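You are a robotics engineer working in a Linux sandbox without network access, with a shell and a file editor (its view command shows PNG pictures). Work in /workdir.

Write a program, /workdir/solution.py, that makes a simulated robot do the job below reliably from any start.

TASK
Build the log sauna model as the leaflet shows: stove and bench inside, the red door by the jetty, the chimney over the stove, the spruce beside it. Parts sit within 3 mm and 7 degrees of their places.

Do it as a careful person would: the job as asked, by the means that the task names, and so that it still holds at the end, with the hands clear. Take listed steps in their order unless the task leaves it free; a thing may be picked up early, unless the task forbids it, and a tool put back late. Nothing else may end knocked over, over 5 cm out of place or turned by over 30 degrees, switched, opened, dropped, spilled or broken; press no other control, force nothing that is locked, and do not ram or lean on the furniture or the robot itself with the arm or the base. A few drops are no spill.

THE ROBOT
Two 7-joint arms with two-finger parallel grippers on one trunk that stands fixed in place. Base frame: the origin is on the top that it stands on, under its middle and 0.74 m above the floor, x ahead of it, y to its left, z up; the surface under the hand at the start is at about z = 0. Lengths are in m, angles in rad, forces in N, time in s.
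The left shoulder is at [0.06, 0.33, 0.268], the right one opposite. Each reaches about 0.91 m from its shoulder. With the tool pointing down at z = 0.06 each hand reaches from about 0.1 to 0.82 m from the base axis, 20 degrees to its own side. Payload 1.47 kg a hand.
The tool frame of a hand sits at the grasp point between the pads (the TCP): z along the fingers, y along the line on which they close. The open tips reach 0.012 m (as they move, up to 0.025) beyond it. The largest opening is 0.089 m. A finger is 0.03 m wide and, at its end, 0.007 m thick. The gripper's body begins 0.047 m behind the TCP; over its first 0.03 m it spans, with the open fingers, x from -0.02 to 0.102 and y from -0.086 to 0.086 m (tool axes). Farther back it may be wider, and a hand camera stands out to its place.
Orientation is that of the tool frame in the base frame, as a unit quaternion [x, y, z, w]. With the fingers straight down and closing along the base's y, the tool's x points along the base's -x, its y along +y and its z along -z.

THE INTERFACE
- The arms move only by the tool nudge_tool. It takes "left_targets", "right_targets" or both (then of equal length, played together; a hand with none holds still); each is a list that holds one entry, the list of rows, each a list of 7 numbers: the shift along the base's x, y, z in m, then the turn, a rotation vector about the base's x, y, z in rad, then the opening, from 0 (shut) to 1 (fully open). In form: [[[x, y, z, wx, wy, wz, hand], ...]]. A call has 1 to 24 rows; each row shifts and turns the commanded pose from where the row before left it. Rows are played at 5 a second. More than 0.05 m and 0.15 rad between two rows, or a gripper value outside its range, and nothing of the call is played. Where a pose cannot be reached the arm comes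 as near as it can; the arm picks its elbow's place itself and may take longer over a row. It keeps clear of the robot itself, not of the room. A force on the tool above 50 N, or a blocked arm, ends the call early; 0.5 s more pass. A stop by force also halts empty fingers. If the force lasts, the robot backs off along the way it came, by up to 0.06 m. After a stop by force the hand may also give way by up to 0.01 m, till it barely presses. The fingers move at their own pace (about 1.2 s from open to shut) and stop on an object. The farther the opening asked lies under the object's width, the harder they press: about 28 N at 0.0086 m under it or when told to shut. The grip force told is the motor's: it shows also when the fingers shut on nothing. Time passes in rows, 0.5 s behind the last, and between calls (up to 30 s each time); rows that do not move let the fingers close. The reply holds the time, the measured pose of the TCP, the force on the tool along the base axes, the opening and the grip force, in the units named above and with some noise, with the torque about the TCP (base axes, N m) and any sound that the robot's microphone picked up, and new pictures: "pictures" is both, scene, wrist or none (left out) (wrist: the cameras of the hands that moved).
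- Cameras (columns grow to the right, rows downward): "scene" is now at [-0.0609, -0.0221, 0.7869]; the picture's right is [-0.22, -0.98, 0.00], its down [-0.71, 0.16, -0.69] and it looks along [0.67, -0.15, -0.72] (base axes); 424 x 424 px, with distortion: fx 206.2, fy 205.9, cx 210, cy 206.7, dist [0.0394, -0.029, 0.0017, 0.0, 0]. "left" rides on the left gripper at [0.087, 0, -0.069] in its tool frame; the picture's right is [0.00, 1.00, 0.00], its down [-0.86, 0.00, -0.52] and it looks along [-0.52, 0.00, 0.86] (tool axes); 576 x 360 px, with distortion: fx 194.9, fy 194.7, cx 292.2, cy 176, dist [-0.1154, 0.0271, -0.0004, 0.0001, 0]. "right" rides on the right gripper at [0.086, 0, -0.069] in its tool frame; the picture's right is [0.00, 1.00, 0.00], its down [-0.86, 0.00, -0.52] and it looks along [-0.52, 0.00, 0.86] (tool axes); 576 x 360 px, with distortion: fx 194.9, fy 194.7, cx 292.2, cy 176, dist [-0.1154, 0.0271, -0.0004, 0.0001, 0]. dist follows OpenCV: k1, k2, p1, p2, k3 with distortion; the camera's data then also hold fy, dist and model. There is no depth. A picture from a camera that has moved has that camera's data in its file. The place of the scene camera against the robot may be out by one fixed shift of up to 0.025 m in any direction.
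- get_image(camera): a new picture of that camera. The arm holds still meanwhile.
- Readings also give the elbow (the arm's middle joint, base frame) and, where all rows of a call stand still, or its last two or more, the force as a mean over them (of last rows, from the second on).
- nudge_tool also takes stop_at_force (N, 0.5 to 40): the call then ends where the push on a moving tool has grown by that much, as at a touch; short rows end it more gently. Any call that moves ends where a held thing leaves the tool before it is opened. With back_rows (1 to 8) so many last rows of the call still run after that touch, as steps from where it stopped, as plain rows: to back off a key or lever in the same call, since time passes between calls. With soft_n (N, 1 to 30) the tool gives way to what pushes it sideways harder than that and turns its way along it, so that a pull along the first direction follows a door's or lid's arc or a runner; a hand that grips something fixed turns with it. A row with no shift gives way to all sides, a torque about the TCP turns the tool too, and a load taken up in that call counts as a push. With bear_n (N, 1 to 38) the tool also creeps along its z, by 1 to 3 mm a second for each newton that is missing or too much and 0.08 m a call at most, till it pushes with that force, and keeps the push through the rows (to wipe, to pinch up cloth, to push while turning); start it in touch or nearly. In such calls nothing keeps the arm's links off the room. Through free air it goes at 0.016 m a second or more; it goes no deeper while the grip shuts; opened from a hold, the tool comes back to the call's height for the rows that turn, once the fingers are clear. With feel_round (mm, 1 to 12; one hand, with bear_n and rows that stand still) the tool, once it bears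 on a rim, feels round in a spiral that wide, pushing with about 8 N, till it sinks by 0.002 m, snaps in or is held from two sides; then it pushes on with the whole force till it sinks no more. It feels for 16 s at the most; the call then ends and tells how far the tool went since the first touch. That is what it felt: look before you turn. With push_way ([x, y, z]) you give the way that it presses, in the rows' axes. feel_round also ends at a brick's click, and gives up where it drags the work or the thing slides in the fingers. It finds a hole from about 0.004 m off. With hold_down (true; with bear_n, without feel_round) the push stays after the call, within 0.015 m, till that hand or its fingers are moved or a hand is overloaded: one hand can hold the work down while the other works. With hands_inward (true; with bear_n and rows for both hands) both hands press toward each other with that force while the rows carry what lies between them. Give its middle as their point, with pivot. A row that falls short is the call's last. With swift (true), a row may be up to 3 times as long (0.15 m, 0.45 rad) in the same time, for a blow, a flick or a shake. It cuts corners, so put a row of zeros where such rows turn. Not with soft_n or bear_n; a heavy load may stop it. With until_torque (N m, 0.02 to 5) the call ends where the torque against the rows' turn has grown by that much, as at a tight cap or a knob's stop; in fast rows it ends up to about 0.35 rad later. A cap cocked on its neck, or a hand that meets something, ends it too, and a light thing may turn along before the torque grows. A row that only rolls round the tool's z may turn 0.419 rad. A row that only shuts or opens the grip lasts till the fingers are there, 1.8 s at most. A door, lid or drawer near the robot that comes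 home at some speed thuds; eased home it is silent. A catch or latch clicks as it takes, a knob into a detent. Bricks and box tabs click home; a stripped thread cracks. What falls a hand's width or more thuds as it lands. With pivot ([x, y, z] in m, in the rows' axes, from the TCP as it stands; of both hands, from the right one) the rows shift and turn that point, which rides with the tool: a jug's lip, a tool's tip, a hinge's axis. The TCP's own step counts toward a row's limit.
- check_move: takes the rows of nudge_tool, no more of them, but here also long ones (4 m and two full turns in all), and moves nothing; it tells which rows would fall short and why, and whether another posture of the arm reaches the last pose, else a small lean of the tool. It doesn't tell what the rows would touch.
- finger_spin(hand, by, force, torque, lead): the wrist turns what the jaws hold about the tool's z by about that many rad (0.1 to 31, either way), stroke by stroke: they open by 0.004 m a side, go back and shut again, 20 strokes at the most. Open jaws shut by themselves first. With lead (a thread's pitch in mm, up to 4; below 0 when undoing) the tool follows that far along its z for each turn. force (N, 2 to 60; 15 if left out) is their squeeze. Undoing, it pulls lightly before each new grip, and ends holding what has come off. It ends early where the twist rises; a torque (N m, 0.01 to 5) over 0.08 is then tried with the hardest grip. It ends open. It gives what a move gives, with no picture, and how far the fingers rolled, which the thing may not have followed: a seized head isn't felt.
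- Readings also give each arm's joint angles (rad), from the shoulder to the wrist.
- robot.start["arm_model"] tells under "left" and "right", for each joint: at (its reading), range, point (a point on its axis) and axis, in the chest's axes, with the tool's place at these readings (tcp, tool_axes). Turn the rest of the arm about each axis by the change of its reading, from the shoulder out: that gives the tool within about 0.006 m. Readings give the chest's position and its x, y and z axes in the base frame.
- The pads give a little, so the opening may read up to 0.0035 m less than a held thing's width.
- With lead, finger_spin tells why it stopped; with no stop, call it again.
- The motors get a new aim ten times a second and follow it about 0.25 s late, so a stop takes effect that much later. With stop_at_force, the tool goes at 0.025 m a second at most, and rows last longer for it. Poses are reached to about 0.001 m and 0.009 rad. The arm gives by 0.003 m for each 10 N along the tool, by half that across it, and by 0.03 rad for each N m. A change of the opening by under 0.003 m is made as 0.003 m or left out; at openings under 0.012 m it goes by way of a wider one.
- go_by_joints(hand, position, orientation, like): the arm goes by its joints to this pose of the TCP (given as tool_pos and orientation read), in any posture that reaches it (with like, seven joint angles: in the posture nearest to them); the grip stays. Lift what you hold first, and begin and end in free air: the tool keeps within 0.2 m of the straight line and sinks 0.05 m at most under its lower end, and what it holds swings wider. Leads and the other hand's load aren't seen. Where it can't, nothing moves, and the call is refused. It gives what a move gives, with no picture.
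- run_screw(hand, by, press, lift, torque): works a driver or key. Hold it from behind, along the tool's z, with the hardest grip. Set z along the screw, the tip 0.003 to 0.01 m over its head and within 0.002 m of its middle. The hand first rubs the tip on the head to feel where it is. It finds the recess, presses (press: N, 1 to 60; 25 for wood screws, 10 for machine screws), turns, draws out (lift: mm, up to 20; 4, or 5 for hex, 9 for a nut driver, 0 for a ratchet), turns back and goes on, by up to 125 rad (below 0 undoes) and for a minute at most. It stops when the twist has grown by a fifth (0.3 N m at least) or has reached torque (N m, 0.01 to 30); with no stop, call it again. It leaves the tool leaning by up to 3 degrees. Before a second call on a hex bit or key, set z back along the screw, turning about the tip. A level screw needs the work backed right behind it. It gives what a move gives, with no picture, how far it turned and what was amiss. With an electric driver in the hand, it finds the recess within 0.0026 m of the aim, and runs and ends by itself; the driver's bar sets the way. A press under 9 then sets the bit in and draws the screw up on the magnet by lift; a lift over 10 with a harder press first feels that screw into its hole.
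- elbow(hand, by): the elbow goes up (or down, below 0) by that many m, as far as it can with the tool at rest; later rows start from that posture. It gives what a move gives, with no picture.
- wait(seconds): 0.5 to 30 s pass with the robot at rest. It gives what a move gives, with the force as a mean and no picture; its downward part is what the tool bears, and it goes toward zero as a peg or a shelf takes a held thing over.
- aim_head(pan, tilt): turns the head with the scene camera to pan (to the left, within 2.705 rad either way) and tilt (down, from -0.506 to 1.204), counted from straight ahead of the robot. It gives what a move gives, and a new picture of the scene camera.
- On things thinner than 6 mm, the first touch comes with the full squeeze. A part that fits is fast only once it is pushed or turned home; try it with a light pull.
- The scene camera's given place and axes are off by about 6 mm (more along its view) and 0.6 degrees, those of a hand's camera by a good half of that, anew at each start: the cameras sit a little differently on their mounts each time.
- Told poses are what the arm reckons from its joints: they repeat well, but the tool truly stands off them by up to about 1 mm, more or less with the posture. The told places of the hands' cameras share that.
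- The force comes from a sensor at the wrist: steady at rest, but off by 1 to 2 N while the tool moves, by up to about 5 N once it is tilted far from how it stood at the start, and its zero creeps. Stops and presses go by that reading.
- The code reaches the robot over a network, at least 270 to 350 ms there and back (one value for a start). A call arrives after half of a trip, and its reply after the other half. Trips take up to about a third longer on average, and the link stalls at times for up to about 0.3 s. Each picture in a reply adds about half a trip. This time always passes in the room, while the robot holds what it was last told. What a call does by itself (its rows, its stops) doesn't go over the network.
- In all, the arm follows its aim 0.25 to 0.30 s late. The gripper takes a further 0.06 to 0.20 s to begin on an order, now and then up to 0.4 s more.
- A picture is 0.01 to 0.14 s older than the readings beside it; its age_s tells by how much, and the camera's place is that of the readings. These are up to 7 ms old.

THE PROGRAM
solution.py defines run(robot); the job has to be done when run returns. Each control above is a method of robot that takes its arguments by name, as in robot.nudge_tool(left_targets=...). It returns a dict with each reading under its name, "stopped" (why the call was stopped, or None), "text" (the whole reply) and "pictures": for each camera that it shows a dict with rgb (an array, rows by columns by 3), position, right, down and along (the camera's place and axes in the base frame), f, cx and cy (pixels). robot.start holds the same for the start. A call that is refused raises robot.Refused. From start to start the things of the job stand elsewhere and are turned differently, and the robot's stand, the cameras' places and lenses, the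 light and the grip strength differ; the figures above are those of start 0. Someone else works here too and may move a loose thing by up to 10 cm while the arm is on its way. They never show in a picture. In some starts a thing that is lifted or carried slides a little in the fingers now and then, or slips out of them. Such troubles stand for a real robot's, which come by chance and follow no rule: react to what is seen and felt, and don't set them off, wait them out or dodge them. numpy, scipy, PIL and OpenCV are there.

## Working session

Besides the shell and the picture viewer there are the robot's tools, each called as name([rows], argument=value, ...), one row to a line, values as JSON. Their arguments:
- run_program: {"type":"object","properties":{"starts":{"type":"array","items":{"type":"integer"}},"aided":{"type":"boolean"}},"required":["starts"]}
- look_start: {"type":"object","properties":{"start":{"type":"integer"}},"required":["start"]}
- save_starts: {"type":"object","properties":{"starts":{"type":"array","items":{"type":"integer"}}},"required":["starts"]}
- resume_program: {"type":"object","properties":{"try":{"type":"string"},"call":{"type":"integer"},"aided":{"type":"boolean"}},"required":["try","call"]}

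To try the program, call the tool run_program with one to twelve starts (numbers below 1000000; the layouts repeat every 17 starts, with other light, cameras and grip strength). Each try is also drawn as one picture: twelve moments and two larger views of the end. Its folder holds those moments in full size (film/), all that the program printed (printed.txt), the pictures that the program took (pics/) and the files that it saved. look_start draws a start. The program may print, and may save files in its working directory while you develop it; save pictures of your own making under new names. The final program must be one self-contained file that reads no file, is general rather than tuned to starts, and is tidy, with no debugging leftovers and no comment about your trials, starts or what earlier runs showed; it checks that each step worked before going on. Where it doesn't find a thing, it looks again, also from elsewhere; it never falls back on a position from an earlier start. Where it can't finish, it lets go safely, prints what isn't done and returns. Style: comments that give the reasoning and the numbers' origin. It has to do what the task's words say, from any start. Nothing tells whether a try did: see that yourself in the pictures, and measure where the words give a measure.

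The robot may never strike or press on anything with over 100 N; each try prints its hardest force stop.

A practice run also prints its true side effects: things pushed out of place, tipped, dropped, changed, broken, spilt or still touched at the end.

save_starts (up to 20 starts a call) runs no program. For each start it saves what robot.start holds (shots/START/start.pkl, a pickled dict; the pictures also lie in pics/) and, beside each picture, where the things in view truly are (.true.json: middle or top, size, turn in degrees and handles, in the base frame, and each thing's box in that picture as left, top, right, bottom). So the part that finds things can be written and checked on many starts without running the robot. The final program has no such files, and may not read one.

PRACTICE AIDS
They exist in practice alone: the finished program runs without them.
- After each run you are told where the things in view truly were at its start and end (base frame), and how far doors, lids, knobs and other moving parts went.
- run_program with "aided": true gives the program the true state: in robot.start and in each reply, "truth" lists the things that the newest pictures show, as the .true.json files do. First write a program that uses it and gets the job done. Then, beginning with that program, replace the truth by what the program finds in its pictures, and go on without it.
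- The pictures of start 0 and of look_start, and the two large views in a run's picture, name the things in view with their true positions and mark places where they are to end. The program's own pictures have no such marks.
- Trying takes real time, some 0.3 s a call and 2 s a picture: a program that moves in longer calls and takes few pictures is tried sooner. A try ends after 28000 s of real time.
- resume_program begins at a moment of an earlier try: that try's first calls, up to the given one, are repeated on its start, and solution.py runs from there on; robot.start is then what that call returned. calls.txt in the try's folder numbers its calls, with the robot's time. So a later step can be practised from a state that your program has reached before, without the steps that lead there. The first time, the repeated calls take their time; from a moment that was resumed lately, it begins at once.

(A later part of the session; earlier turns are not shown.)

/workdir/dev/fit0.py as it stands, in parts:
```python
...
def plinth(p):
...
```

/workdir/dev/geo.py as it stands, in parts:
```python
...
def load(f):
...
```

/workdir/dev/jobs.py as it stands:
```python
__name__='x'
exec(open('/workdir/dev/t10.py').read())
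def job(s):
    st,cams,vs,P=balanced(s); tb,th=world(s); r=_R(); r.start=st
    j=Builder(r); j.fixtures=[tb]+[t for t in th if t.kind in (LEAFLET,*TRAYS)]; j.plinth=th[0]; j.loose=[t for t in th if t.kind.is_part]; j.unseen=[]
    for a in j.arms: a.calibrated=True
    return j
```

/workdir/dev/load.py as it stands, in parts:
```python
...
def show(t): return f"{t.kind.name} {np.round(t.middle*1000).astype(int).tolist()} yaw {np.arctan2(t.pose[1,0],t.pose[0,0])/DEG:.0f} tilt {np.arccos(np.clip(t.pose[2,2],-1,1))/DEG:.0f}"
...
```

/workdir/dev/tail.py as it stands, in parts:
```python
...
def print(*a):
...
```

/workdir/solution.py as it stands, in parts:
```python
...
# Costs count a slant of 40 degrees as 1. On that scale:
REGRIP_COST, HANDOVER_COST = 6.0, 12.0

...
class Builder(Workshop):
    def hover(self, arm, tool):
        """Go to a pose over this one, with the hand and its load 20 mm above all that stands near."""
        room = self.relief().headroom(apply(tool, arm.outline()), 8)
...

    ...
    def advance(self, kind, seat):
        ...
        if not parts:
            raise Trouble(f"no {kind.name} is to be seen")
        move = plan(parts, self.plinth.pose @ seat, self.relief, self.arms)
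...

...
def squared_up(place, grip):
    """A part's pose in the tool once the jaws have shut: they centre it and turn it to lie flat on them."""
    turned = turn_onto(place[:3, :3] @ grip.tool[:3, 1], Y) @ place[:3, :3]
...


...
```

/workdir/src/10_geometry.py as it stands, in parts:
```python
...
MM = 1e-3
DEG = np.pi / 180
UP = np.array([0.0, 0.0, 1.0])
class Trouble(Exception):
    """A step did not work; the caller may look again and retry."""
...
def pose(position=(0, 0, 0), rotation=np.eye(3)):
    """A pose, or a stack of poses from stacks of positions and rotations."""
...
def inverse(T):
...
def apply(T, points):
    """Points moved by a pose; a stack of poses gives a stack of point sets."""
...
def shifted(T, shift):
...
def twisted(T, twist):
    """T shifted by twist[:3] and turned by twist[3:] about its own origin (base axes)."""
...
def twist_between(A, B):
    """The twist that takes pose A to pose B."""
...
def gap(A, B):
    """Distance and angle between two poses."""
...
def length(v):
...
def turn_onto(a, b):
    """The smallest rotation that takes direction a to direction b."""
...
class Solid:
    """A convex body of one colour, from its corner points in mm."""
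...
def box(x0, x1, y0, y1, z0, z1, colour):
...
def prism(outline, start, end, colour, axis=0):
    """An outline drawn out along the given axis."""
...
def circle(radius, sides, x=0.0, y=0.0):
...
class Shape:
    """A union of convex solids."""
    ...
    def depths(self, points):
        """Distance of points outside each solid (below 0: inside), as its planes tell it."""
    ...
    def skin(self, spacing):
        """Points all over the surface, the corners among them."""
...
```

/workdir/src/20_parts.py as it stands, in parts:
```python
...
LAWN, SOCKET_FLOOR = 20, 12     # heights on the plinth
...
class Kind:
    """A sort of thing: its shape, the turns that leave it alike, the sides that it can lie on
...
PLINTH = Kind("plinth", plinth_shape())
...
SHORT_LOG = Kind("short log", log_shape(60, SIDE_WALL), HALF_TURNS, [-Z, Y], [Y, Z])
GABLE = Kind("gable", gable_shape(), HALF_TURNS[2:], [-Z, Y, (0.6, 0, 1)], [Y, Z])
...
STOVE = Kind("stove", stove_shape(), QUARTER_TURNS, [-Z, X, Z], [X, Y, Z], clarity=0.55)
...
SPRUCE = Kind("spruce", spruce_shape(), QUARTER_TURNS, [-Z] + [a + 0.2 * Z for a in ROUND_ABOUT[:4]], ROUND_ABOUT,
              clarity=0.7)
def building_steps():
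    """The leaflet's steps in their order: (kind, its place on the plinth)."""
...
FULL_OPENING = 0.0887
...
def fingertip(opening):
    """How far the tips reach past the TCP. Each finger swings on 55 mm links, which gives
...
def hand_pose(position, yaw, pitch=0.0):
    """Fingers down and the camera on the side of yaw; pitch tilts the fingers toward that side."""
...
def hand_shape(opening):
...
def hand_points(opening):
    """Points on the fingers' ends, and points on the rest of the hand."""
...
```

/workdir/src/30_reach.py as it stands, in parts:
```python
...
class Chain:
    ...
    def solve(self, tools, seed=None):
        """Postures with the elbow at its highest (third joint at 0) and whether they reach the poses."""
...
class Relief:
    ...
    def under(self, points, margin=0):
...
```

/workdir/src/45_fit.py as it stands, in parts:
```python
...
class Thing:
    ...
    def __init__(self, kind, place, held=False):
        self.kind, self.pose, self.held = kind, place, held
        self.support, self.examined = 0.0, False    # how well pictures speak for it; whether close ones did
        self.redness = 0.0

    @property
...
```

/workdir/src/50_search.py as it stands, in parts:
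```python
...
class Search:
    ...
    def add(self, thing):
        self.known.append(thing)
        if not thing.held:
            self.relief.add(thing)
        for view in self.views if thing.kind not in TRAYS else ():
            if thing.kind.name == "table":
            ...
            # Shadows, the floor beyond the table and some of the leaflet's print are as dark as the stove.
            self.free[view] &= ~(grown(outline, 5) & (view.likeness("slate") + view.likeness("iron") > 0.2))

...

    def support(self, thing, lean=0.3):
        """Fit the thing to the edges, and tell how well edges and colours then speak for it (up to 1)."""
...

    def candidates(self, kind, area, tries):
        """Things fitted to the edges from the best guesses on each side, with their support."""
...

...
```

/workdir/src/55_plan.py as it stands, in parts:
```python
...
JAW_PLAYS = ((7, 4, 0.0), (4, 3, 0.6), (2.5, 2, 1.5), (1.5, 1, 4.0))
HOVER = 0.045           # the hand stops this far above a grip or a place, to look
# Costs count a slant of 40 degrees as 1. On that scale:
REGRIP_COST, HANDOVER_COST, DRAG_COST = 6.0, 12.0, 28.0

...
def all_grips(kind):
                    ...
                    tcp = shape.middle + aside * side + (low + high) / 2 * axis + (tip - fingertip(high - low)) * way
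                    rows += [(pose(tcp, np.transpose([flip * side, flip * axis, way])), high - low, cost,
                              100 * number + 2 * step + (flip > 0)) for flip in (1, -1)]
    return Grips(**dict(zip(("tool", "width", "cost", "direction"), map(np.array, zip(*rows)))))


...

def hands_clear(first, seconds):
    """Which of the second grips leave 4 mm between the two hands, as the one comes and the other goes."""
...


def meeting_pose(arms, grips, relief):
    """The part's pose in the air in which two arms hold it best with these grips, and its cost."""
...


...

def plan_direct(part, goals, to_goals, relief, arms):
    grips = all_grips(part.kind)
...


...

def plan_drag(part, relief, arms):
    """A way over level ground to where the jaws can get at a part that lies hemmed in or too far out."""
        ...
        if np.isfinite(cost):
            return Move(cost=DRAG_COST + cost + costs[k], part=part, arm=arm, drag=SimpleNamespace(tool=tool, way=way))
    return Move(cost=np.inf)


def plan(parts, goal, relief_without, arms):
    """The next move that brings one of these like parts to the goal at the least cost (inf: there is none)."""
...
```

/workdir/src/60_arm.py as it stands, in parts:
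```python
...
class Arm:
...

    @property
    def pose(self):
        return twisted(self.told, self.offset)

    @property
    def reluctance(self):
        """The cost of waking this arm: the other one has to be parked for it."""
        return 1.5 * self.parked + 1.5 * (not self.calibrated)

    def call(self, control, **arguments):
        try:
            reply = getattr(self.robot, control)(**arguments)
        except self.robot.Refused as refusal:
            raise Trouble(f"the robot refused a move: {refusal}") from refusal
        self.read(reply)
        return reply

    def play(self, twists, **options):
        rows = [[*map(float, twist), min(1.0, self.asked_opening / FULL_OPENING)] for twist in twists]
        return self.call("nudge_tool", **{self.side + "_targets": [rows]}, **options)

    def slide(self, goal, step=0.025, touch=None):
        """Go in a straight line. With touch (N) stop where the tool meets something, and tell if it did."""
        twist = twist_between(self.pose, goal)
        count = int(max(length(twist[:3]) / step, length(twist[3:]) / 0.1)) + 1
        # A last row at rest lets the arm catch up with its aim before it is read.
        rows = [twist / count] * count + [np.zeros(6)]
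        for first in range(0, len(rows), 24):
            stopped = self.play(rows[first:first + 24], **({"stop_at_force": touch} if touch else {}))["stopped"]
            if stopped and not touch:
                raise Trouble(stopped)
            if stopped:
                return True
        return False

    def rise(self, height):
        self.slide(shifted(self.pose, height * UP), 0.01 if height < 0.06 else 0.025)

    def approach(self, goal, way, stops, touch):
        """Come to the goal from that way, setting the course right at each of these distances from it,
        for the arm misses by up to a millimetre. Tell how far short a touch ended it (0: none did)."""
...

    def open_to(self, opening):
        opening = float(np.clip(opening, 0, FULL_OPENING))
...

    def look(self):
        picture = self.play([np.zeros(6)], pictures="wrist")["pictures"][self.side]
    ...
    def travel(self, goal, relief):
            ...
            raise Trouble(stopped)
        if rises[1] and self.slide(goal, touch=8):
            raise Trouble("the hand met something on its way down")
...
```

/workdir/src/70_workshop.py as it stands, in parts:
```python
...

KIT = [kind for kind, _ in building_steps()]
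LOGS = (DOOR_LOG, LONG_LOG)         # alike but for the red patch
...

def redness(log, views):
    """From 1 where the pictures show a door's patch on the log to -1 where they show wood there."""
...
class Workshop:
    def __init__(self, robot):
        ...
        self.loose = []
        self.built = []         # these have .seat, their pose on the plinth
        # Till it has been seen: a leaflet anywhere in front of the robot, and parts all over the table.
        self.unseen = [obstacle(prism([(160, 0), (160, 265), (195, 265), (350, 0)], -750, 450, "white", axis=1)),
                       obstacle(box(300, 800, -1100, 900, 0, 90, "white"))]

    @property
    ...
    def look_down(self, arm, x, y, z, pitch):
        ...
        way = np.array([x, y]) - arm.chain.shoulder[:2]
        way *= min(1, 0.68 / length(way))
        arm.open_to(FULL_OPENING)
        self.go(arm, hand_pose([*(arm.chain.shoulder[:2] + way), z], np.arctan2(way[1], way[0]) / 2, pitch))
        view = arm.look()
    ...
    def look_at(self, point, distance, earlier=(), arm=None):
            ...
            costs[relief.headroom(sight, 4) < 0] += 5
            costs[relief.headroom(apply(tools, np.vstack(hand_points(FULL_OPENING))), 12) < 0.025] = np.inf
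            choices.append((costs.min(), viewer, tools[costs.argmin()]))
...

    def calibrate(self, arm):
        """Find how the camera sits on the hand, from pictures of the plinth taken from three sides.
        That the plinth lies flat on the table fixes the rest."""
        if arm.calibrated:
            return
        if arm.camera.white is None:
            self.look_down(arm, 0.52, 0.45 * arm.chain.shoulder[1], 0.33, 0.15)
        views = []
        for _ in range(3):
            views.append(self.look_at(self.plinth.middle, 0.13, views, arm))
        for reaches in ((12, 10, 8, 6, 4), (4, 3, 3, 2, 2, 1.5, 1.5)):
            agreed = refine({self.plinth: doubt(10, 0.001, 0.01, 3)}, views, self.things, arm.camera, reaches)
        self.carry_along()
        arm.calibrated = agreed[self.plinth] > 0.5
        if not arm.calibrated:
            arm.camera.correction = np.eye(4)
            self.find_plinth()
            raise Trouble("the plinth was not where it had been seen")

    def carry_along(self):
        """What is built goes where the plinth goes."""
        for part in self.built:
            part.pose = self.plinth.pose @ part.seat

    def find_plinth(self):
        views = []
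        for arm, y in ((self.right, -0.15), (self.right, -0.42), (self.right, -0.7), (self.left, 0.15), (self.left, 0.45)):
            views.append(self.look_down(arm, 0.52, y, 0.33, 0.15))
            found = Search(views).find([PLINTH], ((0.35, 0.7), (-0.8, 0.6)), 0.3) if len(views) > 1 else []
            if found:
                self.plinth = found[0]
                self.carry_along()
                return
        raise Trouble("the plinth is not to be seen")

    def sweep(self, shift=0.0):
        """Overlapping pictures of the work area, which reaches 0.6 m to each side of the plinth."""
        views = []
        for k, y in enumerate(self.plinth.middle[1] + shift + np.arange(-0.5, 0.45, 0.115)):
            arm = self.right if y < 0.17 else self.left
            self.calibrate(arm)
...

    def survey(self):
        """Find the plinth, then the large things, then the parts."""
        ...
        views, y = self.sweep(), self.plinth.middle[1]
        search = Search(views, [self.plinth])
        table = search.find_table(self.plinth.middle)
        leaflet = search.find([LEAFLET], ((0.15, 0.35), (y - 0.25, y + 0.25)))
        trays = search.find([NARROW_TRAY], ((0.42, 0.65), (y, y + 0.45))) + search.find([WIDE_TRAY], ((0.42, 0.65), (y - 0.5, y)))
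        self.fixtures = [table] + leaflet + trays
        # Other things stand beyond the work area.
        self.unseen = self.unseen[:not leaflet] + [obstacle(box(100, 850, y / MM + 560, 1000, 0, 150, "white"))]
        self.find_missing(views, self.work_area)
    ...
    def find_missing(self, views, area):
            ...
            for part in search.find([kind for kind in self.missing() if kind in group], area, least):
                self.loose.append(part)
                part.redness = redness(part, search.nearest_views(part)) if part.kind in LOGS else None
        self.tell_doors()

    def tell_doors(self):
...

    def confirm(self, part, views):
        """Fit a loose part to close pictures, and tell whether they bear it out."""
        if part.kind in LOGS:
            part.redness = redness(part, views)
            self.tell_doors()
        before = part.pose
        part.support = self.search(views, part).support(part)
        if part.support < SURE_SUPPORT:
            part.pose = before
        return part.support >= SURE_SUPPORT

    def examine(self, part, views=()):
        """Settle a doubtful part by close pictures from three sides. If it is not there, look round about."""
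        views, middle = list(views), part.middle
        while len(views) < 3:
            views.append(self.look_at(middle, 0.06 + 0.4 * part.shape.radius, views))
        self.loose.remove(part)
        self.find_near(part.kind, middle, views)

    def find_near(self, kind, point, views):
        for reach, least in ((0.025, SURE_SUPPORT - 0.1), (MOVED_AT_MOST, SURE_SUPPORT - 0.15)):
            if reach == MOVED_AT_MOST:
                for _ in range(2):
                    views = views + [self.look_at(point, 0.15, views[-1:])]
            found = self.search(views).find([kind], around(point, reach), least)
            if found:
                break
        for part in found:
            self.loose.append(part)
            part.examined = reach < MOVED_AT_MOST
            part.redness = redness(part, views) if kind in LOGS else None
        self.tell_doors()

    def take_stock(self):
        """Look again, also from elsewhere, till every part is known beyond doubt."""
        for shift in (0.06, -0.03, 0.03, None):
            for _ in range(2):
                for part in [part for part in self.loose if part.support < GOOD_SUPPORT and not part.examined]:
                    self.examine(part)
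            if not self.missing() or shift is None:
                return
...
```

```bash
cd /workdir; python - <<'E'
import re
p='src/55_plan.py'; s=open(p).read()
s=s.replace("""REGRIP_COST, HANDOVER_COST, DRAG_COST = 6.0, 12.0, 28.0""","""REGRIP_COST, HANDOVER_COST = 6.0, 12.0""")
s=s.replace("""    a cost, and a number shared by the grips that come from the same direction.\"\"\"""","""    a cost, and a number shared by the grips that come from one direction to one stretch of the part.\"\"\"""")
s=s.replace("""                    rows += [(pose(tcp, np.transpose([flip * side, flip * axis, way])), high - low, cost,
                              100 * number + 2 * step + (flip > 0)) for flip in (1, -1)]""","""                    stretch = 1 + np.sign(aside) * (abs(aside) > 0.025)
                    rows += [(pose(tcp, np.transpose([flip * side, flip * axis, way])), high - low, cost,
                              int(150 * number + 6 * step + 2 * stretch + (flip > 0))) for flip in (1, -1)]""")
a=s.index("def hands_clear"); b=s.index("def meeting_pose")
s=s[:a]+'''def room_between_hands(first, second):
    """How near two hands with these grips get to each other, as the one comes and the other goes."""
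    room = np.inf
    for holder, mover in ((first, second), (second, first)):
        points = np.vstack(hand_points(mover.width + 2 * HANDOVER_PLAY))[::3]
        points = np.vstack([points - back * Z for back in (0, 0.015, 0.03)])
        room = min(room, hand_shape(holder.width).depths(apply(inverse(holder.tool) @ mover.tool, points)).min())
    return room


'''+s[b:]
s=s.replace("""HOVER = 0.045 ""","""HANDOVER_PLAY = 6 * MM
HOVER = 0.045 """)
a=s.index("def plan_direct"); b=s.index("def plan_drag")
s=s[:a]+'''def plan_direct(part, grips, goals, to_goals, relief, arms):
    totals = access_costs(part.kind, grips, part.pose[None], relief, arms) + grips.cost + to_goals
    goal, arm, grip = best = cheapest(totals)
    return Move(cost=totals[best], part=part, frame=np.eye(4), arm=arms[arm], grip=grips[grip],
                place=goals[goal], final=True)


def plan_detour(part, grips, goals, to_goals, relief, arms):
    """The best way with up to three stops, or with a handover, to turn the part over or to change arms."""
    kind = part.kind
    from_here = access_costs(kind, grips, part.pose @ kind.symmetries, relief, arms)
    chosen = np.unique(np.concatenate([grips.best_by_direction(grips.cost + costs, 2)
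                                       for costs in (0, *from_here.min(0), *to_goals.min(0))]))
    grips, from_here = grips[chosen], from_here[..., chosen]
    rests = resting_poses(kind, relief, arms)
    places = np.concatenate([goals, rests])
    access = np.concatenate([to_goals[..., chosen], access_costs(kind, grips, rests, relief, arms)])
    # Backward from the goal: the cost of finishing from each pose, and from each grip.
    from_place = np.where(np.arange(len(places)) < len(goals), 0, np.inf)
    for _ in range(4):
        onward = access + from_place[:, None, None]
        from_place[len(goals):] = REGRIP_COST + (access + grips.cost + onward.min(0)).min((1, 2))[len(goals):]
    taking, finishing = from_here.min(0) + grips.cost, onward.min(0)

    def move(cost, first, last):
        place = onward[:, last[0], last[1]].argmin()
        return Move(cost=cost, part=part, frame=kind.symmetries[from_here[:, first[0], first[1]].argmin()],
                    arm=arms[first[0]], grip=grips[first[1]], place=places[place], final=place < len(goals))

    best = move((taking + finishing).min(), *[cheapest(taking + finishing)] * 2)
    # The hands' bodies need the two grips to come from well apart.
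    apart = grips.tool[:, :3, 2] @ grips.tool[:, :3, 2].T < np.cos(75 * DEG)
    for giver, taker in itertools.permutations(range(2)):
        totals = np.where(apart, HANDOVER_COST + taking[giver][:, None] + grips.cost + finishing[taker], np.inf)
        for first, second in zip(*np.unravel_index(np.argsort(totals, None)[:1500], totals.shape)):
            if totals[first, second] > best.cost - 1.5 or np.isinf(totals[first, second]):
                break
            room = room_between_hands(grips[first], grips[second])
            total = totals[first, second] + (max(0.015 - room, 0) / 0.005) ** 2
            if room > 4 * MM and total < best.cost - 1.5:
                meeting, cost = meeting_pose((arms[giver], arms[taker]), (grips[first], grips[second]), relief)
                if total + cost / 2 < best.cost:
                    best = move(total + cost / 2, (giver, first), (taker, second))
                    best.handover = SimpleNamespace(arm=arms[taker], grip=grips[second], place=meeting)
    return best


def pressing_pose(part, places, relief, arms):
    """The cost, the arm and the tool's pose (in the part's frame) for a shut hand to press on
    the part's top, near its centre of weight, and to stay on it through these poses of the part."""
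    alone, centre = Relief([part]), apply(part.pose, part.shape.balance)
    spots = centre + MM * np.array([(0, 0, 0)] + [(*p, 0) for r in (5, 9) for p in circle(r, 8)])
    spots[:, 2] = alone.under(spots)
    spots = spots[spots[:, 2] > spots[:, 2].max() - MM]
    spot, yaw, pitch = (grid.ravel() for grid in np.meshgrid(
        np.arange(len(spots)), np.arange(24) * 15 * DEG, np.arange(-6, 7) * 10 * DEG))
    # A slanted hand bears on an edge of its tips.
    tools = hand_pose(spots[spot], yaw, pitch) @ pose(np.outer(np.sign(pitch), 0.016 * X) - fingertip(0) * Z)
    tools, choices = inverse(part.pose) @ tools, []
    for arm in arms:
        costs = arm.reluctance + length((spots[spot] - centre)[:, :2]) / (5 * MM)
        for place in places:
            left = np.flatnonzero(np.isfinite(costs))
            pads, rest = (apply(place @ tools[left], points) for points in hand_points(0))
            clear = (relief.headroom(pads, 3) > 2 * MM) & (relief.headroom(rest, 6) > 6 * MM)
            costs[left] += np.where(clear, posture_costs(arm.chain, place @ tools[left], relief), np.inf) / len(places)
        choices.append((costs.min(), arm, tools[costs.argmin()]))
    return min(choices, key=lambda choice: choice[0])


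'''+s[b:]
s=s.replace("Move(cost=DRAG_COST + cost + costs[k],","Move(cost=cost + costs[k],")
a=s.index("def plan(parts")
s=s[:a]+'''def plan(parts, goal, relief_without, arms, whim=0.0):
    """The next move that brings one of these like parts to the goal at the least cost.
    The grips' costs are changed at random by up to whim, so that a grip that has failed gives way to another."""
    kind = parts[0].kind
    goals, grips = goal @ kind.symmetries, all_grips(kind)[:]
    grips.cost = grips.cost + np.random.default_rng(int(10 * whim)).uniform(0, whim, 2000)[grips.direction]
    to_goals = access_costs(kind, grips, goals, relief_without(*parts), arms)
    best = Move(cost=np.inf)
    for planner, good_enough in ((plan_direct, 4.0), (plan_detour, 4.0 + REGRIP_COST)):
        for part in parts:
            if best.cost > good_enough + whim:
                best = min(best, planner(part, grips, goals, to_goals, relief_without(part), arms), key=lambda m: m.cost)
    for part in parts:
        if np.isinf(best.cost):
            best = plan_drag(part, relief_without(part), arms)
    if np.isinf(best.cost):
        raise Trouble(f"there is no way to take the {kind.name} to its place")
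    return best


'''
open(p,'w').write(s)
E
cat > dev/t9.py <<'E'
exec(open('/workdir/dev/jobs.py').read())
B=building_steps()
C=((29,STOVE,1),(29,SHORT_LOG,9),(29,GABLE,13),(33,GABLE,13),(26,SHORT_LOG,9),(17,SPRUCE,15))
for s,kind,step in [C[int(a)] for a in sys.argv[1:]]:
    j=job(s); part=min([t for t in j.loose if t.kind is kind],key=lambda t:abs(t.pose[2,2])); print('--',s)
    for _ in range(5):
        t0=time.time()
        try: m=plan([part],j.plinth.pose@B[step][1],j.relief,j.arms)
        except Trouble as e: print(e); break
        print('  ',show(part),f'cost {m.cost:.1f} {time.time()-t0:.0f}s',end=' ')
        sl=lambda T: round(np.arccos(np.clip(-T[2,2],-1,1))/DEG)
        if m.drag: print('drag',m.arm.side,len(m.drag.way),sl(part.pose@m.drag.tool),j.relief(part).arm_headroom(m.arm.chain,m.arm.chain.solve((part.pose@m.drag.tool)[None])[0])); part.pose=m.drag.way[-1]; continue
        g=m.handover.grip if m.handover else m.grip
        print(m.arm.side,f'handover room {room_between_hands(m.grip,g)*1000:.0f}' if m.handover else '',sl(part.pose@m.frame@m.grip.tool),sl(m.place@g.tool),(m.grip.tool[:3,3]*1000).round(),m.grip.tool[:3,2].round(2),(g.tool[:3,3]*1000).round(),g.tool[:3,2].round(2),m.final); part.pose=m.place
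        if m.final: break
E
export OMP_NUM_THREADS=1 OPENBLAS_NUM_THREADS=1; python dev/t9.py 0 1 2 > /tmp/a.txt 2>&1 & python dev/t9.py 3 4 5 > /tmp/b.txt 2>&1; wait; cat /tmp/a.txt /tmp/b.txt
```

```text
-- 29
   stove [712, -896, 10] yaw 64 tilt 90 cost 10.6 3s drag right 16 50 [0.003]
   stove [736, -776, 10] yaw 100 tilt 90 cost 18.6 2s right  30 30 [-23.  -0.   4.] [0.87 0.   0.5 ] [-23.  -0.   4.] [0.87 0.   0.5 ] False
   stove [462, 0, 11] yaw 150 tilt 90 cost 6.2 1s right  60 30 [-20.  -0.  41.] [ 0.5   0.   -0.87] [-20.  -0.  41.] [ 0.5   0.   -0.87] True
-- 29
   short log [712, -727, 6] yaw 76 tilt 90 cost 5.0 4s drag right 6 20 [0.019]
   short log [728, -687, 6] yaw 121 tilt 90 cost 26.5 2s right handover room 17 15 60 [ -7. -26.  -0.] [0.26 0.97 0.  ] [-78.  -0.  10.] [ 0.87  0.   -0.5 ] True
-- 29
   gable [361, -598, 6] yaw 76 tilt 90 cost 34.5 2s right handover room 20 30 60 [-4. 27. 21.] [ 0.5  -0.87  0.  ] [74. -0. 18.] [-0.87  0.   -0.5 ] True
-- 33
   gable [358, -688, 8] yaw 87 tilt 91 cost 6.8 3s drag right 16 0 [0.137]
   gable [382, -568, 8] yaw 60 tilt 91 cost 27.8 2s right handover room 12 2 15 [-10.  18.  21.] [-0. -1.  0.] [34. -0. 32.] [-0.26  0.   -0.97] False
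   gable [390, 72, 22] yaw 0 tilt 0 cost 0.9 1s right  0 0 [ 0. -0. 32.] [ 0.  0. -1.] [ 0. -0. 32.] [ 0.  0. -1.] True
-- 26
   short log [709, -379, 7] yaw 88 tilt 90 cost 20.9 4s right handover room 8 0 0 [-10. -22.  -0.] [0. 1. 0.] [30. -0. 13.] [ 0.  0. -1.] True
-- 17
   spruce [370, 256, 12] yaw 4 tilt 102 cost 18.5 9s left  42 60 [-17.  17.  36.] [ 0.61 -0.61 -0.5 ] [-17.  17.  36.] [ 0.61 -0.61 -0.5 ] False
   spruce [574, 408, 33] yaw 150 tilt 0 cost 3.6 2s left  0 0 [-0.  0. 46.] [ 0.  0. -1.] [-0.  0. 46.] [ 0.  0. -1.] True
```

```bash
cd /workdir; python - <<'E'
p='src/60_arm.py'; s=open(p).read()
a=s.index("    def call(self"); b=s.index("    def open_to")
s=s[:a]+'''    @property
    def empty(self):
        """Whether fingers that are told to shut have met each other. No part is thinner than 8 mm."""
        return self.opening < 3 * MM

    def call(self, control, **arguments):
        try:
            reply = getattr(self.robot, control)(**arguments)
        except self.robot.Refused as refusal:
            raise Trouble(f"the robot refused a move: {refusal}") from refusal
        self.read(reply)
        if self.load and self.empty:
            raise Trouble(f"the {self.load.kind.name} has slipped out of the fingers")
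        return reply

    def play(self, twists, **options):
        rows = [[*map(float, twist), min(1.0, self.asked_opening / FULL_OPENING)] for twist in twists]
        return self.call("nudge_tool", **{self.side + "_targets": [rows]}, **options)

    def slide(self, *goals, step=0.025, touch=None):
        """Go in straight lines. With touch (N) stop where the tool meets something, and tell if it did."""
        rows = []
        for twist in twist_between(np.array([self.pose, *goals[:-1]]), np.array(goals)):
            count = int(max(length(twist[:3]) / step, length(twist[3:]) / 0.1)) + 1
            rows += [twist / count] * count
        # A last row at rest lets the arm catch up with its aim before it is read.
        rows.append(np.zeros(6))
        for first in range(0, len(rows), 24):
            stopped = self.play(rows[first:first + 24], **({"stop_at_force": touch} if touch else {}))["stopped"]
            if stopped and not touch:
                raise Trouble(stopped)
            if stopped:
                return True
        return False

    def rise(self, height):
        self.slide(shifted(self.pose, height * UP), step=0.01 if height < 0.06 else 0.025)

    def approach(self, goal, stops, way=UP, beyond=0.0):
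        """Come to the goal (or so far beyond it) from that way, till a light touch. The course is set right at each
        of the stops, since the arm misses by up to a millimetre. Tell how far short of the goal the tool ends."""
        for distance in (*stops, -beyond):
            # A stop takes effect 0.25 s late, and each mm more presses with 2 N: so the last stretch goes slowly.
            if self.slide(shifted(goal, distance * way), step=(5 if distance > 0 else 2.5) * MM, touch=4):
                break
        return (self.pose - goal)[:3, 3] @ way

'''+s[b:]
s=s.replace("self.slide(goal, touch=8)","self.slide(goal, step=0.01, touch=8)")
open(p,'w').write(s)

p='src/45_fit.py'; s=open(p).read()
s=s.replace("""        self.support, self.examined = 0.0, False    # how well pictures speak for it; whether close ones did
        self.redness = 0.0
""","""        self.support = 0.0      # how well the pictures speak for this pose
        self.examined = 0       # how often close pictures from three sides have been taken of it
        self.redness = 0.0      # of a log's middle
""")
open(p,'w').write(s)

p='src/50_search.py'; s=open(p).read()
a=s.index("    def support(self"); b=s.index("    def candidates")
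s=s[:a]+'''    def afloat(self, part):
        """How far a part is above what it should rest on (below 0: sunk into it), with 1.5 mm of doubt sideways."""
        points = apply(part.pose, part.shape.skin(4 * MM))
        grounds = np.array([self.relief.under(points + (*aside, 0)) for aside in circle(1.5 * MM * np.sqrt(2), 4)])
        least, most = (np.percentile(points[:, 2] - ground, 1) for ground in (grounds.max(0), grounds.min(0)))
        return np.clip(0, least, most)

    def support(self, thing):
        """Fit the thing to the edges, and tell how well edges and colours then speak for it (up to 1)."""
        doubts = {thing: doubt(5, 1, 0.3, 5) if thing.kind.is_part else doubt(8, 0.001, 0.001, 3)}
        reaches = (9, 7, 5, 4, 3, 2, 1.5, 1.5)[0 if thing.shape.radius > 0.1 else 2:]
        edges = refine(doubts, self.nearest_views(thing), self.known, reaches=reaches)[thing]
        if thing.kind.is_part:
            edges /= 1 + (self.afloat(thing) / (4 * MM)) ** 4
        return edges * self.colour_support(thing) if edges > 0.15 else 0.0

'''+s[b:]
s=s.replace("""            self.free[view] &= ~(grown""","""            self.free[view] &= ~(grown""")
s=s.replace("""        if not thing.held:
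            self.relief.add(thing)
""","""        self.relief.add(thing)
""")
open(p,'w').write(s)

p='src/70_workshop.py'; s=open(p).read()
s=s.replace("""KIT = [kind for kind, _ in building_steps()]""","""STEPS = building_steps()
KIT = [kind for kind, _ in STEPS]""")
s=s.replace("""        self.built = []         # these have .seat, their pose on the plinth
""","""        self.built = []         # these have .step, their number in STEPS, and .seat, their pose on the plinth
        self.sweeps = self.sweeps_due = 0
""")
s=s.replace("""        way *= min(1, 0.68 / length(way))
        arm.open_to(FULL_OPENING)
""","""        way *= min(1, 0.68 / length(way))
        arm.open_for_looking()
""")
s=s.replace("""            costs[relief.headroom(apply(tools, np.vstack(hand_points(FULL_OPENING))), 12) < 0.025] = np.inf""",
"""            outline = np.vstack([viewer.outline(), *hand_points(FULL_OPENING)])
            costs[relief.headroom(apply(tools, outline), 12) < 0.025] = np.inf""")
s=s.replace("""        arm.open_to(FULL_OPENING)
        self.go(arm, tool)""","""        arm.open_for_looking()
        self.go(arm, tool)""")
a=s.index("    def calibrate"); b=s.index("    def survey")
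s=s[:a]+'''    def calibrate(self, arm):
        """Find how the camera sits on the hand, from pictures of the plinth taken from three sides and
        from afar. That the plinth lies flat on the table fixes the rest."""
        if arm.calibrated:
            return
        views = [self.look_down(arm, 0.52, self.plinth.middle[1] + 0.6 * arm.chain.shoulder[1], 0.33, 0.15)]
        for _ in range(3):
            views.append(self.look_at(self.plinth.middle, 0.13, views[1:], arm))
        model = self.model()
        for reaches in ((12, 10, 8, 6, 4), (4, 3, 3, 2, 2, 1.5, 1.5)):
            agreed = refine({model: doubt(10, 0.001, 0.01, 3)}, views, self.fixtures + self.loose, arm.camera, reaches)
        arm.calibrated = agreed[model] > 0.5
        if not arm.calibrated:
            arm.camera.correction = np.eye(4)
            self.find_plinth()
            raise Trouble("the plinth was not where it had been seen")
        self.move_plinth(model.pose)

    def model(self):
        """The plinth with what is built on it, as one thing."""
        solids = [Solid(apply(part.seat, solid.corners) / MM, solid.colour)
                  for part in self.built for solid in part.shape.solids]
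        return Thing(Kind("model", Shape(PLINTH.shape.solids + solids, 3 * MM)) if solids else PLINTH, self.plinth.pose)

    def move_plinth(self, place):
        self.plinth.pose = place
        for part in self.built:
            part.pose = place @ part.seat

    def find_plinth(self):
        kind, views = self.model().kind if self.built else PLINTH, []
        holding = [arm for arm in self.arms if arm.load]
        for y in (-0.15, -0.42, -0.7, 0.15, 0.45):
            arm = holding[0] if holding else self.right if y < 0 else self.left
            views.append(self.look_down(arm, 0.52, y, 0.33, 0.15))
            found = Search(views).find([kind], ((0.35, 0.7), (-0.8, 0.6)), 0.3) if len(views) > 1 else []
            if found:
                self.plinth = Thing(PLINTH, found[0].pose)
                return self.move_plinth(found[0].pose)
        raise Trouble("the plinth is not to be seen")

    def sweep(self):
        """Overlapping pictures of the work area, each time from other places."""
        views, shift = [], (0.0, 0.06, -0.03, 0.03)[self.sweeps % 4]
        for k, y in enumerate(self.plinth.middle[1] + shift + np.arange(-0.5, 0.45, 0.115), self.sweeps):
            arm = self.right if y < 0.17 else self.left
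            self.calibrate(arm)
            # In turn straight down on the far row, and back toward the leaflet's foot.
            views.append(self.look_down(arm, *((0.45, y, 0.19, 0.0) if k % 2 else (0.56, y, 0.21, 0.4))))
        self.sweeps += 1
        return views

'''+s[b:]
s=s.replace("""        search = Search(views, [self.plinth])
""","""        search = Search(views, [self.plinth] + self.built)
""")
s=s.replace("""        self.fixtures = [table] + leaflet + trays
""","""        self.fixtures, self.loose, self.sweeps_due = [table] + leaflet + trays, [], 2
""")
s=s.replace("""        self.unseen = self.unseen[:not leaflet] + [obstacle(box(100, 850, y / MM + 560, 1000, 0, 150, "white"))]""",
"""        self.unseen = [ANY_LEAFLET] * (not leaflet) + [obstacle(box(100, 850, y / MM + 560, 1000, 0, 150, "white"))]""")
s=s.replace("""        # Till it has been seen: a leaflet anywhere in front of the robot, and parts all over the table.
        self.unseen = [obstacle(prism([(160, 0), (160, 265), (195, 265), (350, 0)], -750, 450, "white", axis=1)),
                       obstacle(box(300, 800, -1100, 900, 0, 90, "white"))]
""","""        self.unseen = [ANY_LEAFLET, ANY_PARTS]
""")
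s=s.replace("""def redness(log""","""# What the arms keep clear of till the table has been seen.
ANY_LEAFLET = obstacle(prism([(160, 0), (160, 265), (195, 265), (350, 0)], -750, 450, "white", axis=1))
ANY_PARTS = obstacle(box(300, 800, -1100, 900, 0, 90, "white"))


def redness(log""")
a=s.index("    def confirm")
s=s[:a]+'''    def confirm(self, part, views):
        """Fit a loose part to close pictures, and tell whether they bear it out."""
        search, before = self.search(views, part), part.pose
        part.pose = shifted(before, -np.clip(search.afloat(part), -2 * MM, 2 * MM) * UP)
        part.support = search.support(part)
        if part.support < SURE_SUPPORT * part.kind.clarity:
            part.pose = before
            return False
        if part.kind in LOGS:
            part.redness = redness(part, views)
            self.tell_doors()
        return True

    def examine(self, part, views=()):
        """Settle a doubtful part by close pictures from three sides. If it is not there, look round about."""
        views, middle = list(views), part.middle
        while len(views) < 3:
            views.append(self.look_at(middle, 0.06 + 0.4 * part.shape.radius, views))
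        self.confirm(part, views)
        self.loose.remove(part)
        least = (SURE_SUPPORT - 0.1) * part.kind.clarity
        found = [part] * (part.support > least) + self.search(views).find([part.kind], around(middle, 0.025), least)
        if not found:
            return self.find_near(part.kind, middle, views)
        best = max(found, key=lambda thing: thing.support)
        best.examined = part.examined + 1
        self.note(best, views)

    def find_near(self, kind, point, views=()):
        """Look for a part that has been moved from that point, or has fallen there."""
        views = list(views)
        for _ in range(max(2, 3 - len(views))):
            views.append(self.look_at(point, 0.15, views[-2:]))
        for part in self.search(views).find([kind], around(point, MOVED_AT_MOST), (SURE_SUPPORT - 0.15) * kind.clarity):
            self.note(part, views)
        self.sweeps_due = 2

    def note(self, part, views):
        self.loose.append(part)
        if part.kind in LOGS:
            part.redness = redness(part, views)
            self.tell_doors()

    def take_stock(self):
        """Look again, also from elsewhere, till every part is known beyond doubt."""
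        for _ in range(3 * len(KIT)):
            doubtful = [part for part in self.loose if part.support < GOOD_SUPPORT and not part.examined]
            if doubtful:
                self.examine(doubtful[0])
            elif self.missing() and self.sweeps_due:
                self.sweeps_due -= 1
                self.find_missing(self.sweep(), self.work_area)
            else:
                return


'''
s=s.replace("""                self.loose.append(part)
                part.redness = redness(part, search.nearest_views(part)) if part.kind in LOGS else None
        self.tell_doors()
""","""                self.note(part, search.nearest_views(part))
""")
open(p,'w').write(s)
p='src/60_arm.py'; s=open(p).read()
s=s.replace("""    def look(self):""","""    def open_for_looking(self):
        if not self.load:
            self.open_to(FULL_OPENING)

    def look(self):""")
open(p,'w').write(s)
E
cat > src/80_job.py <<'E'
# ---------------------------------------------------------------------------
# Building
# ---------------------------------------------------------------------------

SEATED = 1.8 * MM       # a part that rides on a rim or on a log's chamfer stops 2 mm high or more
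SURE_EDGES = 0.55       # true poses have about 0.9 of their edges borne out in close pictures
MOST_MOVES = 16         # for one step, with all that may go wrong in it


def squared_up(place, grip):
    """A part's pose in the tool once the jaws have shut: they centre it and turn it to lie flat on them."""
    turned = turn_onto(place[:3, :3] @ grip.tool[:3, 1], Y) @ place[:3, :3]
    pinched = apply(place, grip.tool[:3, 3]) * [1, 0, 1]
    return pose(pinched - turned @ grip.tool[:3, 3], turned)


def present_grip(arm):
    return Grips(tool=inverse(arm.load.pose)[None], width=np.array([arm.load.width]))


def see_load(arm, view):
    """Find how the part sits in the fingers by now. Between flat pads it can
    only slide along them and turn about the line of closing."""
    def fitted(place, slack):
        thing = Thing(part.kind, place, held=True)
        doubts = np.array([slack * MM, 0.3 * MM, slack * MM, 0.5 * DEG, slack * DEG, 0.5 * DEG])
        return refine({thing: doubts}, [view], reaches=(3, 2, 1.5, 1.5))[thing], thing.pose

    part, radius = arm.load, arm.load.shape.radius
    along = part.pose[:3, 0] if abs(part.pose[1, 0]) < 0.1 else X
    ahead, aside, tip = (grid.reshape(-1, 1) for grid in np.meshgrid(*(
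        np.arange(-reach, reach + MM, 2 * MM) for reach in (0.6 * radius, 10 * MM, 0.45 * radius))))
    places = twisted(np.eye(4), np.c_[ahead * along + aside * np.cross(along, Y), tip / radius * Y]) @ part.pose
    matches = np.concatenate([edge_match(part, some, [view]) for some in np.array_split(places, 10)])
    agreed, place = fitted(part.pose, 0.5)
    agreed_slid, place_slid = max((fitted(places[k], 2) for k in np.argsort(-matches)[:6]), key=lambda fit: fit[0])
    print("   load", round(agreed, 2), round(agreed_slid, 2), (twist_between(part.pose, place) * 1000).round(1), (twist_between(part.pose, place_slid) * 1000).round(1), round(arm.opening * 1000, 1))  # DEBUG
    part.pose = place_slid if agreed_slid > agreed + 0.08 else place
    if max(agreed, agreed_slid) < SURE_EDGES * part.kind.clarity:
        part.astray = True
        raise Trouble(f"the {part.kind.name} sits in the fingers in no way that can be made out")


class Builder(Workshop):
    def hover(self, arm, tool):
        """Go to a pose over this one, with the hand and its load 20 mm above all that stands near."""
        room = self.relief().headroom(apply(tool, arm.outline()), 8)
        self.go(arm, shifted(tool, max(HOVER, 0.02 - room) * UP))

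    def reach_for(self, arm, part, tool):
        """Hover over a loose part with the tool (in the part's frame), and see that it is still there."""
        arm.open_to(FULL_OPENING)
        self.hover(arm, part.pose @ tool)
        view = arm.look()
        # What has twice been made out from three sides counts for more than one poor picture.
        if not self.confirm(part, [view]) and part.examined < 2:
            self.examine(part, [view])
            raise Trouble(f"the {part.kind.name} did not show where it had been seen")

    def shut_on(self, arm, grip):
        """Shut the jaws and tell whether they hold what they should. The pads give by up to 3.5 mm."""
        arm.open_to(0)
        return -4 * MM < arm.opening - grip.width < 2 * MM

    def hold(self, arm, part, place, grip):
        """Note that the arm now holds the part, which was in that pose."""
        part.pose, part.held = squared_up(inverse(arm.pose) @ place, grip), True
        part.width, part.astray, arm.load = grip.width, False, part

    def take(self, move):
        arm, part, grip, kind = move.arm, move.part, move.grip, move.part.kind
        part.pose = part.pose @ move.frame
        self.reach_for(arm, part, grip.tool)
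        (cost,), (play,) = room_for_hand(kind, grip[None], part.pose, self.relief(part))
        if part.kind is not kind or np.isinf(cost):
            raise Trouble(f"seen closely, the {kind.name} needs another plan")
        arm.open_to(grip.width + 2 * play)
        if arm.approach(part.pose @ grip.tool, (0.03, 0.015)) > 2 * MM or not self.shut_on(arm, grip):
            arm.open_to(grip.width + 2 * play)
            arm.rise(HOVER)
            self.examine(part)
            raise Trouble(f"the fingers did not get hold of the {kind.name}")
        self.loose.remove(part)
        self.hold(arm, part, part.pose, grip)
        arm.rise(HOVER)
        see_load(arm, arm.look())

    def drag(self, move):
        """Press on a part with the shut fingers, whose pads hold better than the table does, and slide it."""
        arm, part, tool, way = move.arm, move.part, move.drag.tool, move.drag.way
        self.reach_for(arm, part, tool)
        arm.open_to(0)
        start = part.pose @ tool
        short = arm.approach(start, (0.03, 0.012), beyond=4 * MM)
        if abs(short) < 3 * MM:
            tools = np.array([start, *way[1:] @ tool])
            # 2.5 mm deeper than the first touch makes about 5 N.
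            tools[:, 2, 3] = arm.pose[2, 3] - 2.5 * MM
            arm.slide(*tools, step=5 * MM, touch=15)
            part.pose = shifted(arm.pose @ inverse(tool), (2.5 * MM - short) * UP)
        arm.rise(HOVER)
        self.examine(part)

    def hand_over(self, giver, handover):
        part, taker, grip = giver.load, handover.arm, handover.grip
        self.go(giver, handover.place @ inverse(part.pose))
        see_load(giver, giver.look())
        if room_between_hands(present_grip(giver)[0], grip) < 2 * MM:
            raise Trouble(f"the {part.kind.name} has slid too far in the fingers to be handed over")
        offered = Thing(part.kind, giver.pose @ part.pose)
        hand = Thing(Kind("hand", hand_shape(giver.opening)), giver.pose)
        taker.open_to(grip.width + 2 * HANDOVER_PLAY)
        taker.travel(offered.pose @ grip.tool @ pose(-0.1 * Z), Relief(self.things + [offered, hand], floor=-0.02))
        try:
            taker.slide(offered.pose @ grip.tool @ pose(-0.05 * Z), step=0.01, touch=4)
            # The two arms reckon their places a millimetre or two apart, so the taker looks for itself.
            agreed = refine({offered: doubt(2, 2, 0.5, 0.5)}, [taker.look()], [hand])[offered]
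            print("   offered", round(agreed, 2), (twist_between(giver.pose @ part.pose, offered.pose) * 1000).round(1))  # DEBUG
            tool = offered.pose @ grip.tool
            if (agreed < SURE_EDGES * part.kind.clarity or taker.approach(tool, (0.03, 0.015), -tool[:3, 2]) > 2 * MM
                    or not self.shut_on(taker, grip)):
                raise Trouble(f"the {taker.side} hand did not get hold of the {part.kind.name}")
            giver.load = None
            self.hold(taker, part, offered.pose, grip)
        finally:
            leaver, stayer = (giver, taker) if taker.load else (taker, giver)
            leaver.open_to(leaver.opening + 2 * HANDOVER_PLAY if leaver.asked_opening == 0 else leaver.asked_opening)
            leaver.slide(leaver.pose @ pose(-0.05 * Z), leaver.pose @ pose(-0.11 * Z), step=0.01)
            leaver.park(Relief(self.things + [Thing(Kind("hand", hand_shape(stayer.opening)), stayer.pose), offered],
                               floor=-0.02))

    def see_plinth(self, views):
        """Fit the plinth to close pictures; if it has been moved, look for it."""
        plinth = Thing(PLINTH, self.plinth.pose)
        others = self.fixtures + self.built + self.loose + [arm.load for arm in self.arms if arm.load]
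        agreed = refine({plinth: doubt(3, 0.001, 0.01, 1)}, views, others, reaches=(6, 4, 3, 2, 1.5, 1.5))[plinth]
        print("   plinth", round(agreed, 2), (twist_between(self.plinth.pose, plinth.pose) * 1000).round(1))  # DEBUG
        if agreed < SURE_EDGES:
            self.find_plinth()
            raise Trouble("the plinth was not where it had been seen")
        self.move_plinth(plinth.pose)

    def put(self, arm, place, final):
        """Lower the load into its seat on the plinth (final), or onto a spot from which it will be taken again."""
        part, seat = arm.load, inverse(self.plinth.pose) @ place
        self.hover(arm, place @ inverse(part.pose))
        # Chamfers lead a part in from about 1.4 mm off. If it stops on a rim, the next tries go round the aim.
        for aside in [(0, 0)] + circle(1.3 * MM, 4) * bool(final):
            view = arm.look()
            see_load(arm, view)
            if final:
                self.see_plinth([view])
                place = self.plinth.pose @ seat
            relief, tool = self.relief(), shifted(place @ inverse(part.pose), (*aside, 0))
            (cost,), (play,) = room_for_hand(part.kind, present_grip(arm), place, relief)
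            if np.isinf(cost + posture_costs(arm.chain, tool[None], relief)[0]):
                raise Trouble(f"there is no room for the hand as it holds the {part.kind.name} now")
            short = arm.approach(tool, (0.035, 0.02, 0.016), beyond=(1.5 if final else 3) * MM)
            print("   short", round(short * 1000, 1), (twist_between(tool, arm.pose) * 1000).round(1), arm.force)  # DEBUG
            if short < (SEATED if final else 4 * MM):
                return self.let_go(arm, play)
            arm.rise(HOVER - short if short < 0.03 else 0.015)
        part.astray = not final
        raise Trouble(f"the {part.kind.name} does not go down into its place")

    def let_go(self, arm, play):
        """Leave the load where it is, and see that it has stayed there."""
        part, arm.load = arm.load, None
        part.pose, part.held, part.examined = arm.pose @ part.pose, False, 0
        self.loose.append(part)
        arm.open_to(part.width + 2 * play)
        arm.rise(HOVER)
        arm.open_to(FULL_OPENING)
        view = arm.look()
        before = part.pose  # DEBUG
        part.support = refine({part: doubt(2, 0.5, 1, 3)}, [view], self.things)[part]
        print("   let go", round(part.support, 2), (twist_between(before, part.pose) * 1000).round(1))  # DEBUG
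        if part.support < 0.7 * part.kind.clarity:
            self.examine(part, [view])

    def unload(self, arm, goal=None):
        """Go on with a part that a trouble has left in the hand: to the goal if that can be, else to a free spot."""
        part, relief = arm.load, self.relief()
        if arm.empty:
            arm.load = None
            return self.find_near(part.kind, arm.pose[:3, 3] * [1, 1, 0])
        places = resting_poses(part.kind, relief, [arm])
        costs = REGRIP_COST + 3 * (places[:, 2, 2] < 0.9)
        if goal is not None and not part.astray:
            places = np.concatenate([places, goal @ part.kind.symmetries])
            costs = np.r_[costs, np.zeros(len(part.kind.symmetries))]
        totals = costs + access_costs(part.kind, present_grip(arm), places, relief, [arm]).ravel()
        if np.isfinite(totals.min()) and not part.astray:
            return self.put(arm, places[totals.argmin()], costs[totals.argmin()] == 0)
        # With no telling how it hangs, it is lowered till it touches.
        spot = apply(places[0], part.shape.middle)
        self.go(arm, hand_pose([*spot[:2], 0.05 + part.shape.radius], 0))
        arm.approach(hand_pose([*spot[:2], 0.02], 0), ())
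        self.let_go(arm, 0.015)

    def seated(self, part, step):
        """Whether the part is in that step's place, well within the task's 3 mm and 7 degrees."""
        kind, seat = STEPS[step]
        middle = pose(kind.shape.middle)
        distances, angles = gap(part.pose @ kind.symmetries @ middle, self.plinth.pose @ seat @ middle)
        return part.kind is kind and ((distances < 2.5 * MM) & (angles < 4 * DEG)).any()

    def steps_left(self):
        """The steps still to do, after counting as built the loose parts that are seen in their places."""
        steps = [step for step in range(len(STEPS)) if all(part.step != step for part in self.built)]
        for step, part in itertools.product(list(steps), self.loose):
            if step in steps and self.seated(part, step):
                part.step, part.seat = step, inverse(self.plinth.pose) @ part.pose
                self.loose.remove(part)
                self.built.append(part)
                steps.remove(step)
        return steps

    def inspect(self):
        """See that the parts put in last are still in their places; those that are not count as loose."""
        views = []
        for _ in range(2):
            views.append(self.look_at(self.plinth.middle + 0.05 * UP, 0.14, views))
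        self.see_plinth(views)
        for part in self.built[-3:]:
            # Of the last three, a part that another one rests on cannot have got away alone.
            agreed = refine({part: doubt(2, 1, 1, 3)}, views, self.things)[part]
            print("   inspect", part.kind.name, round(agreed, 2), (twist_between(self.plinth.pose @ part.seat, part.pose) * 1000).round(1))  # DEBUG
            if agreed < SURE_EDGES * part.kind.clarity or not self.seated(part, part.step):
                self.built.remove(part)
                self.loose.append(part)
                self.examine(part)

    def advance(self, step, troubles):
        """Make the next move toward that step's end, given how many troubles the step has met."""
        kind, seat = STEPS[step]
        for arm in self.arms:
            if arm.load:
                return self.unload(arm, self.plinth.pose @ seat if troubles % 2 and arm.load.kind is kind else None)
        if not self.fixtures:
            self.survey()
        self.take_stock()
        parts = [part for part in self.loose if part.kind is kind]
        if not parts:
            self.sweeps_due = 1
            raise Trouble(f"no {kind.name} is to be seen")
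        # One that has come to lie on the plinth is in the way, and goes first.
        parts = [part for part in parts if part.middle[2] > LAWN * MM and (
            np.abs(apply(inverse(self.plinth.pose), part.middle)) < PLINTH.shape.high)[:2].all()] or parts
        move = plan(parts, self.plinth.pose @ seat, self.relief, self.arms, whim=0.5 * max(troubles - 1, 0))
        arms = [move.arm] + ([move.handover.arm] if move.handover else [])
        if not all(arm.calibrated for arm in arms):
            return self.calibrate(min(arms, key=lambda arm: arm.calibrated))
        if move.drag:
            return self.drag(move)
        self.take(move)
        if move.handover:
            self.hand_over(move.arm, move.handover)
        self.put(arms[-1], move.place, move.final)

    def build(self):
        """Take the steps in their order, and tell which are left undone."""
        moves, troubles, inspected = [0] * len(STEPS), [0] * len(STEPS), False
        while self.steps_left() or not inspected:
            step = min(self.steps_left(), default=-1)
            if moves[step] == MOST_MOVES:
                break
            moves[step] += 1
            try:
                inspected = False
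                if step < 0:
                    self.inspect()
                    inspected = True
                else:
                    self.advance(step, troubles[step])
            except Trouble as trouble:
                print(f"Trying again, since {trouble}.")
                troubles[step] += 1
                if troubles[step] % 5 == 0:
                    # So much trouble means that things are not where they are thought to be.
                    self.fixtures, self.unseen = [], [ANY_LEAFLET, ANY_PARTS]
        return self.steps_left()

    def withdraw(self):
        """Set down whatever is still held, and take the hands clear."""
        for arm in sorted(self.arms, key=lambda arm: arm.load is None):
            for _ in range(3):
                try:
                    if arm.load:
                        self.unload(arm)
                    arm.park(self.relief())
                except Trouble as trouble:
                    print(f"Trying again, since {trouble}.")


def run(robot):
    builder = Builder(robot)
    undone = builder.build()
    builder.withdraw()
    print("Not in place: " + ", ".join(KIT[step].name for step in undone) if undone else "The sauna is built.")
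E
```

```text
(no output)
```

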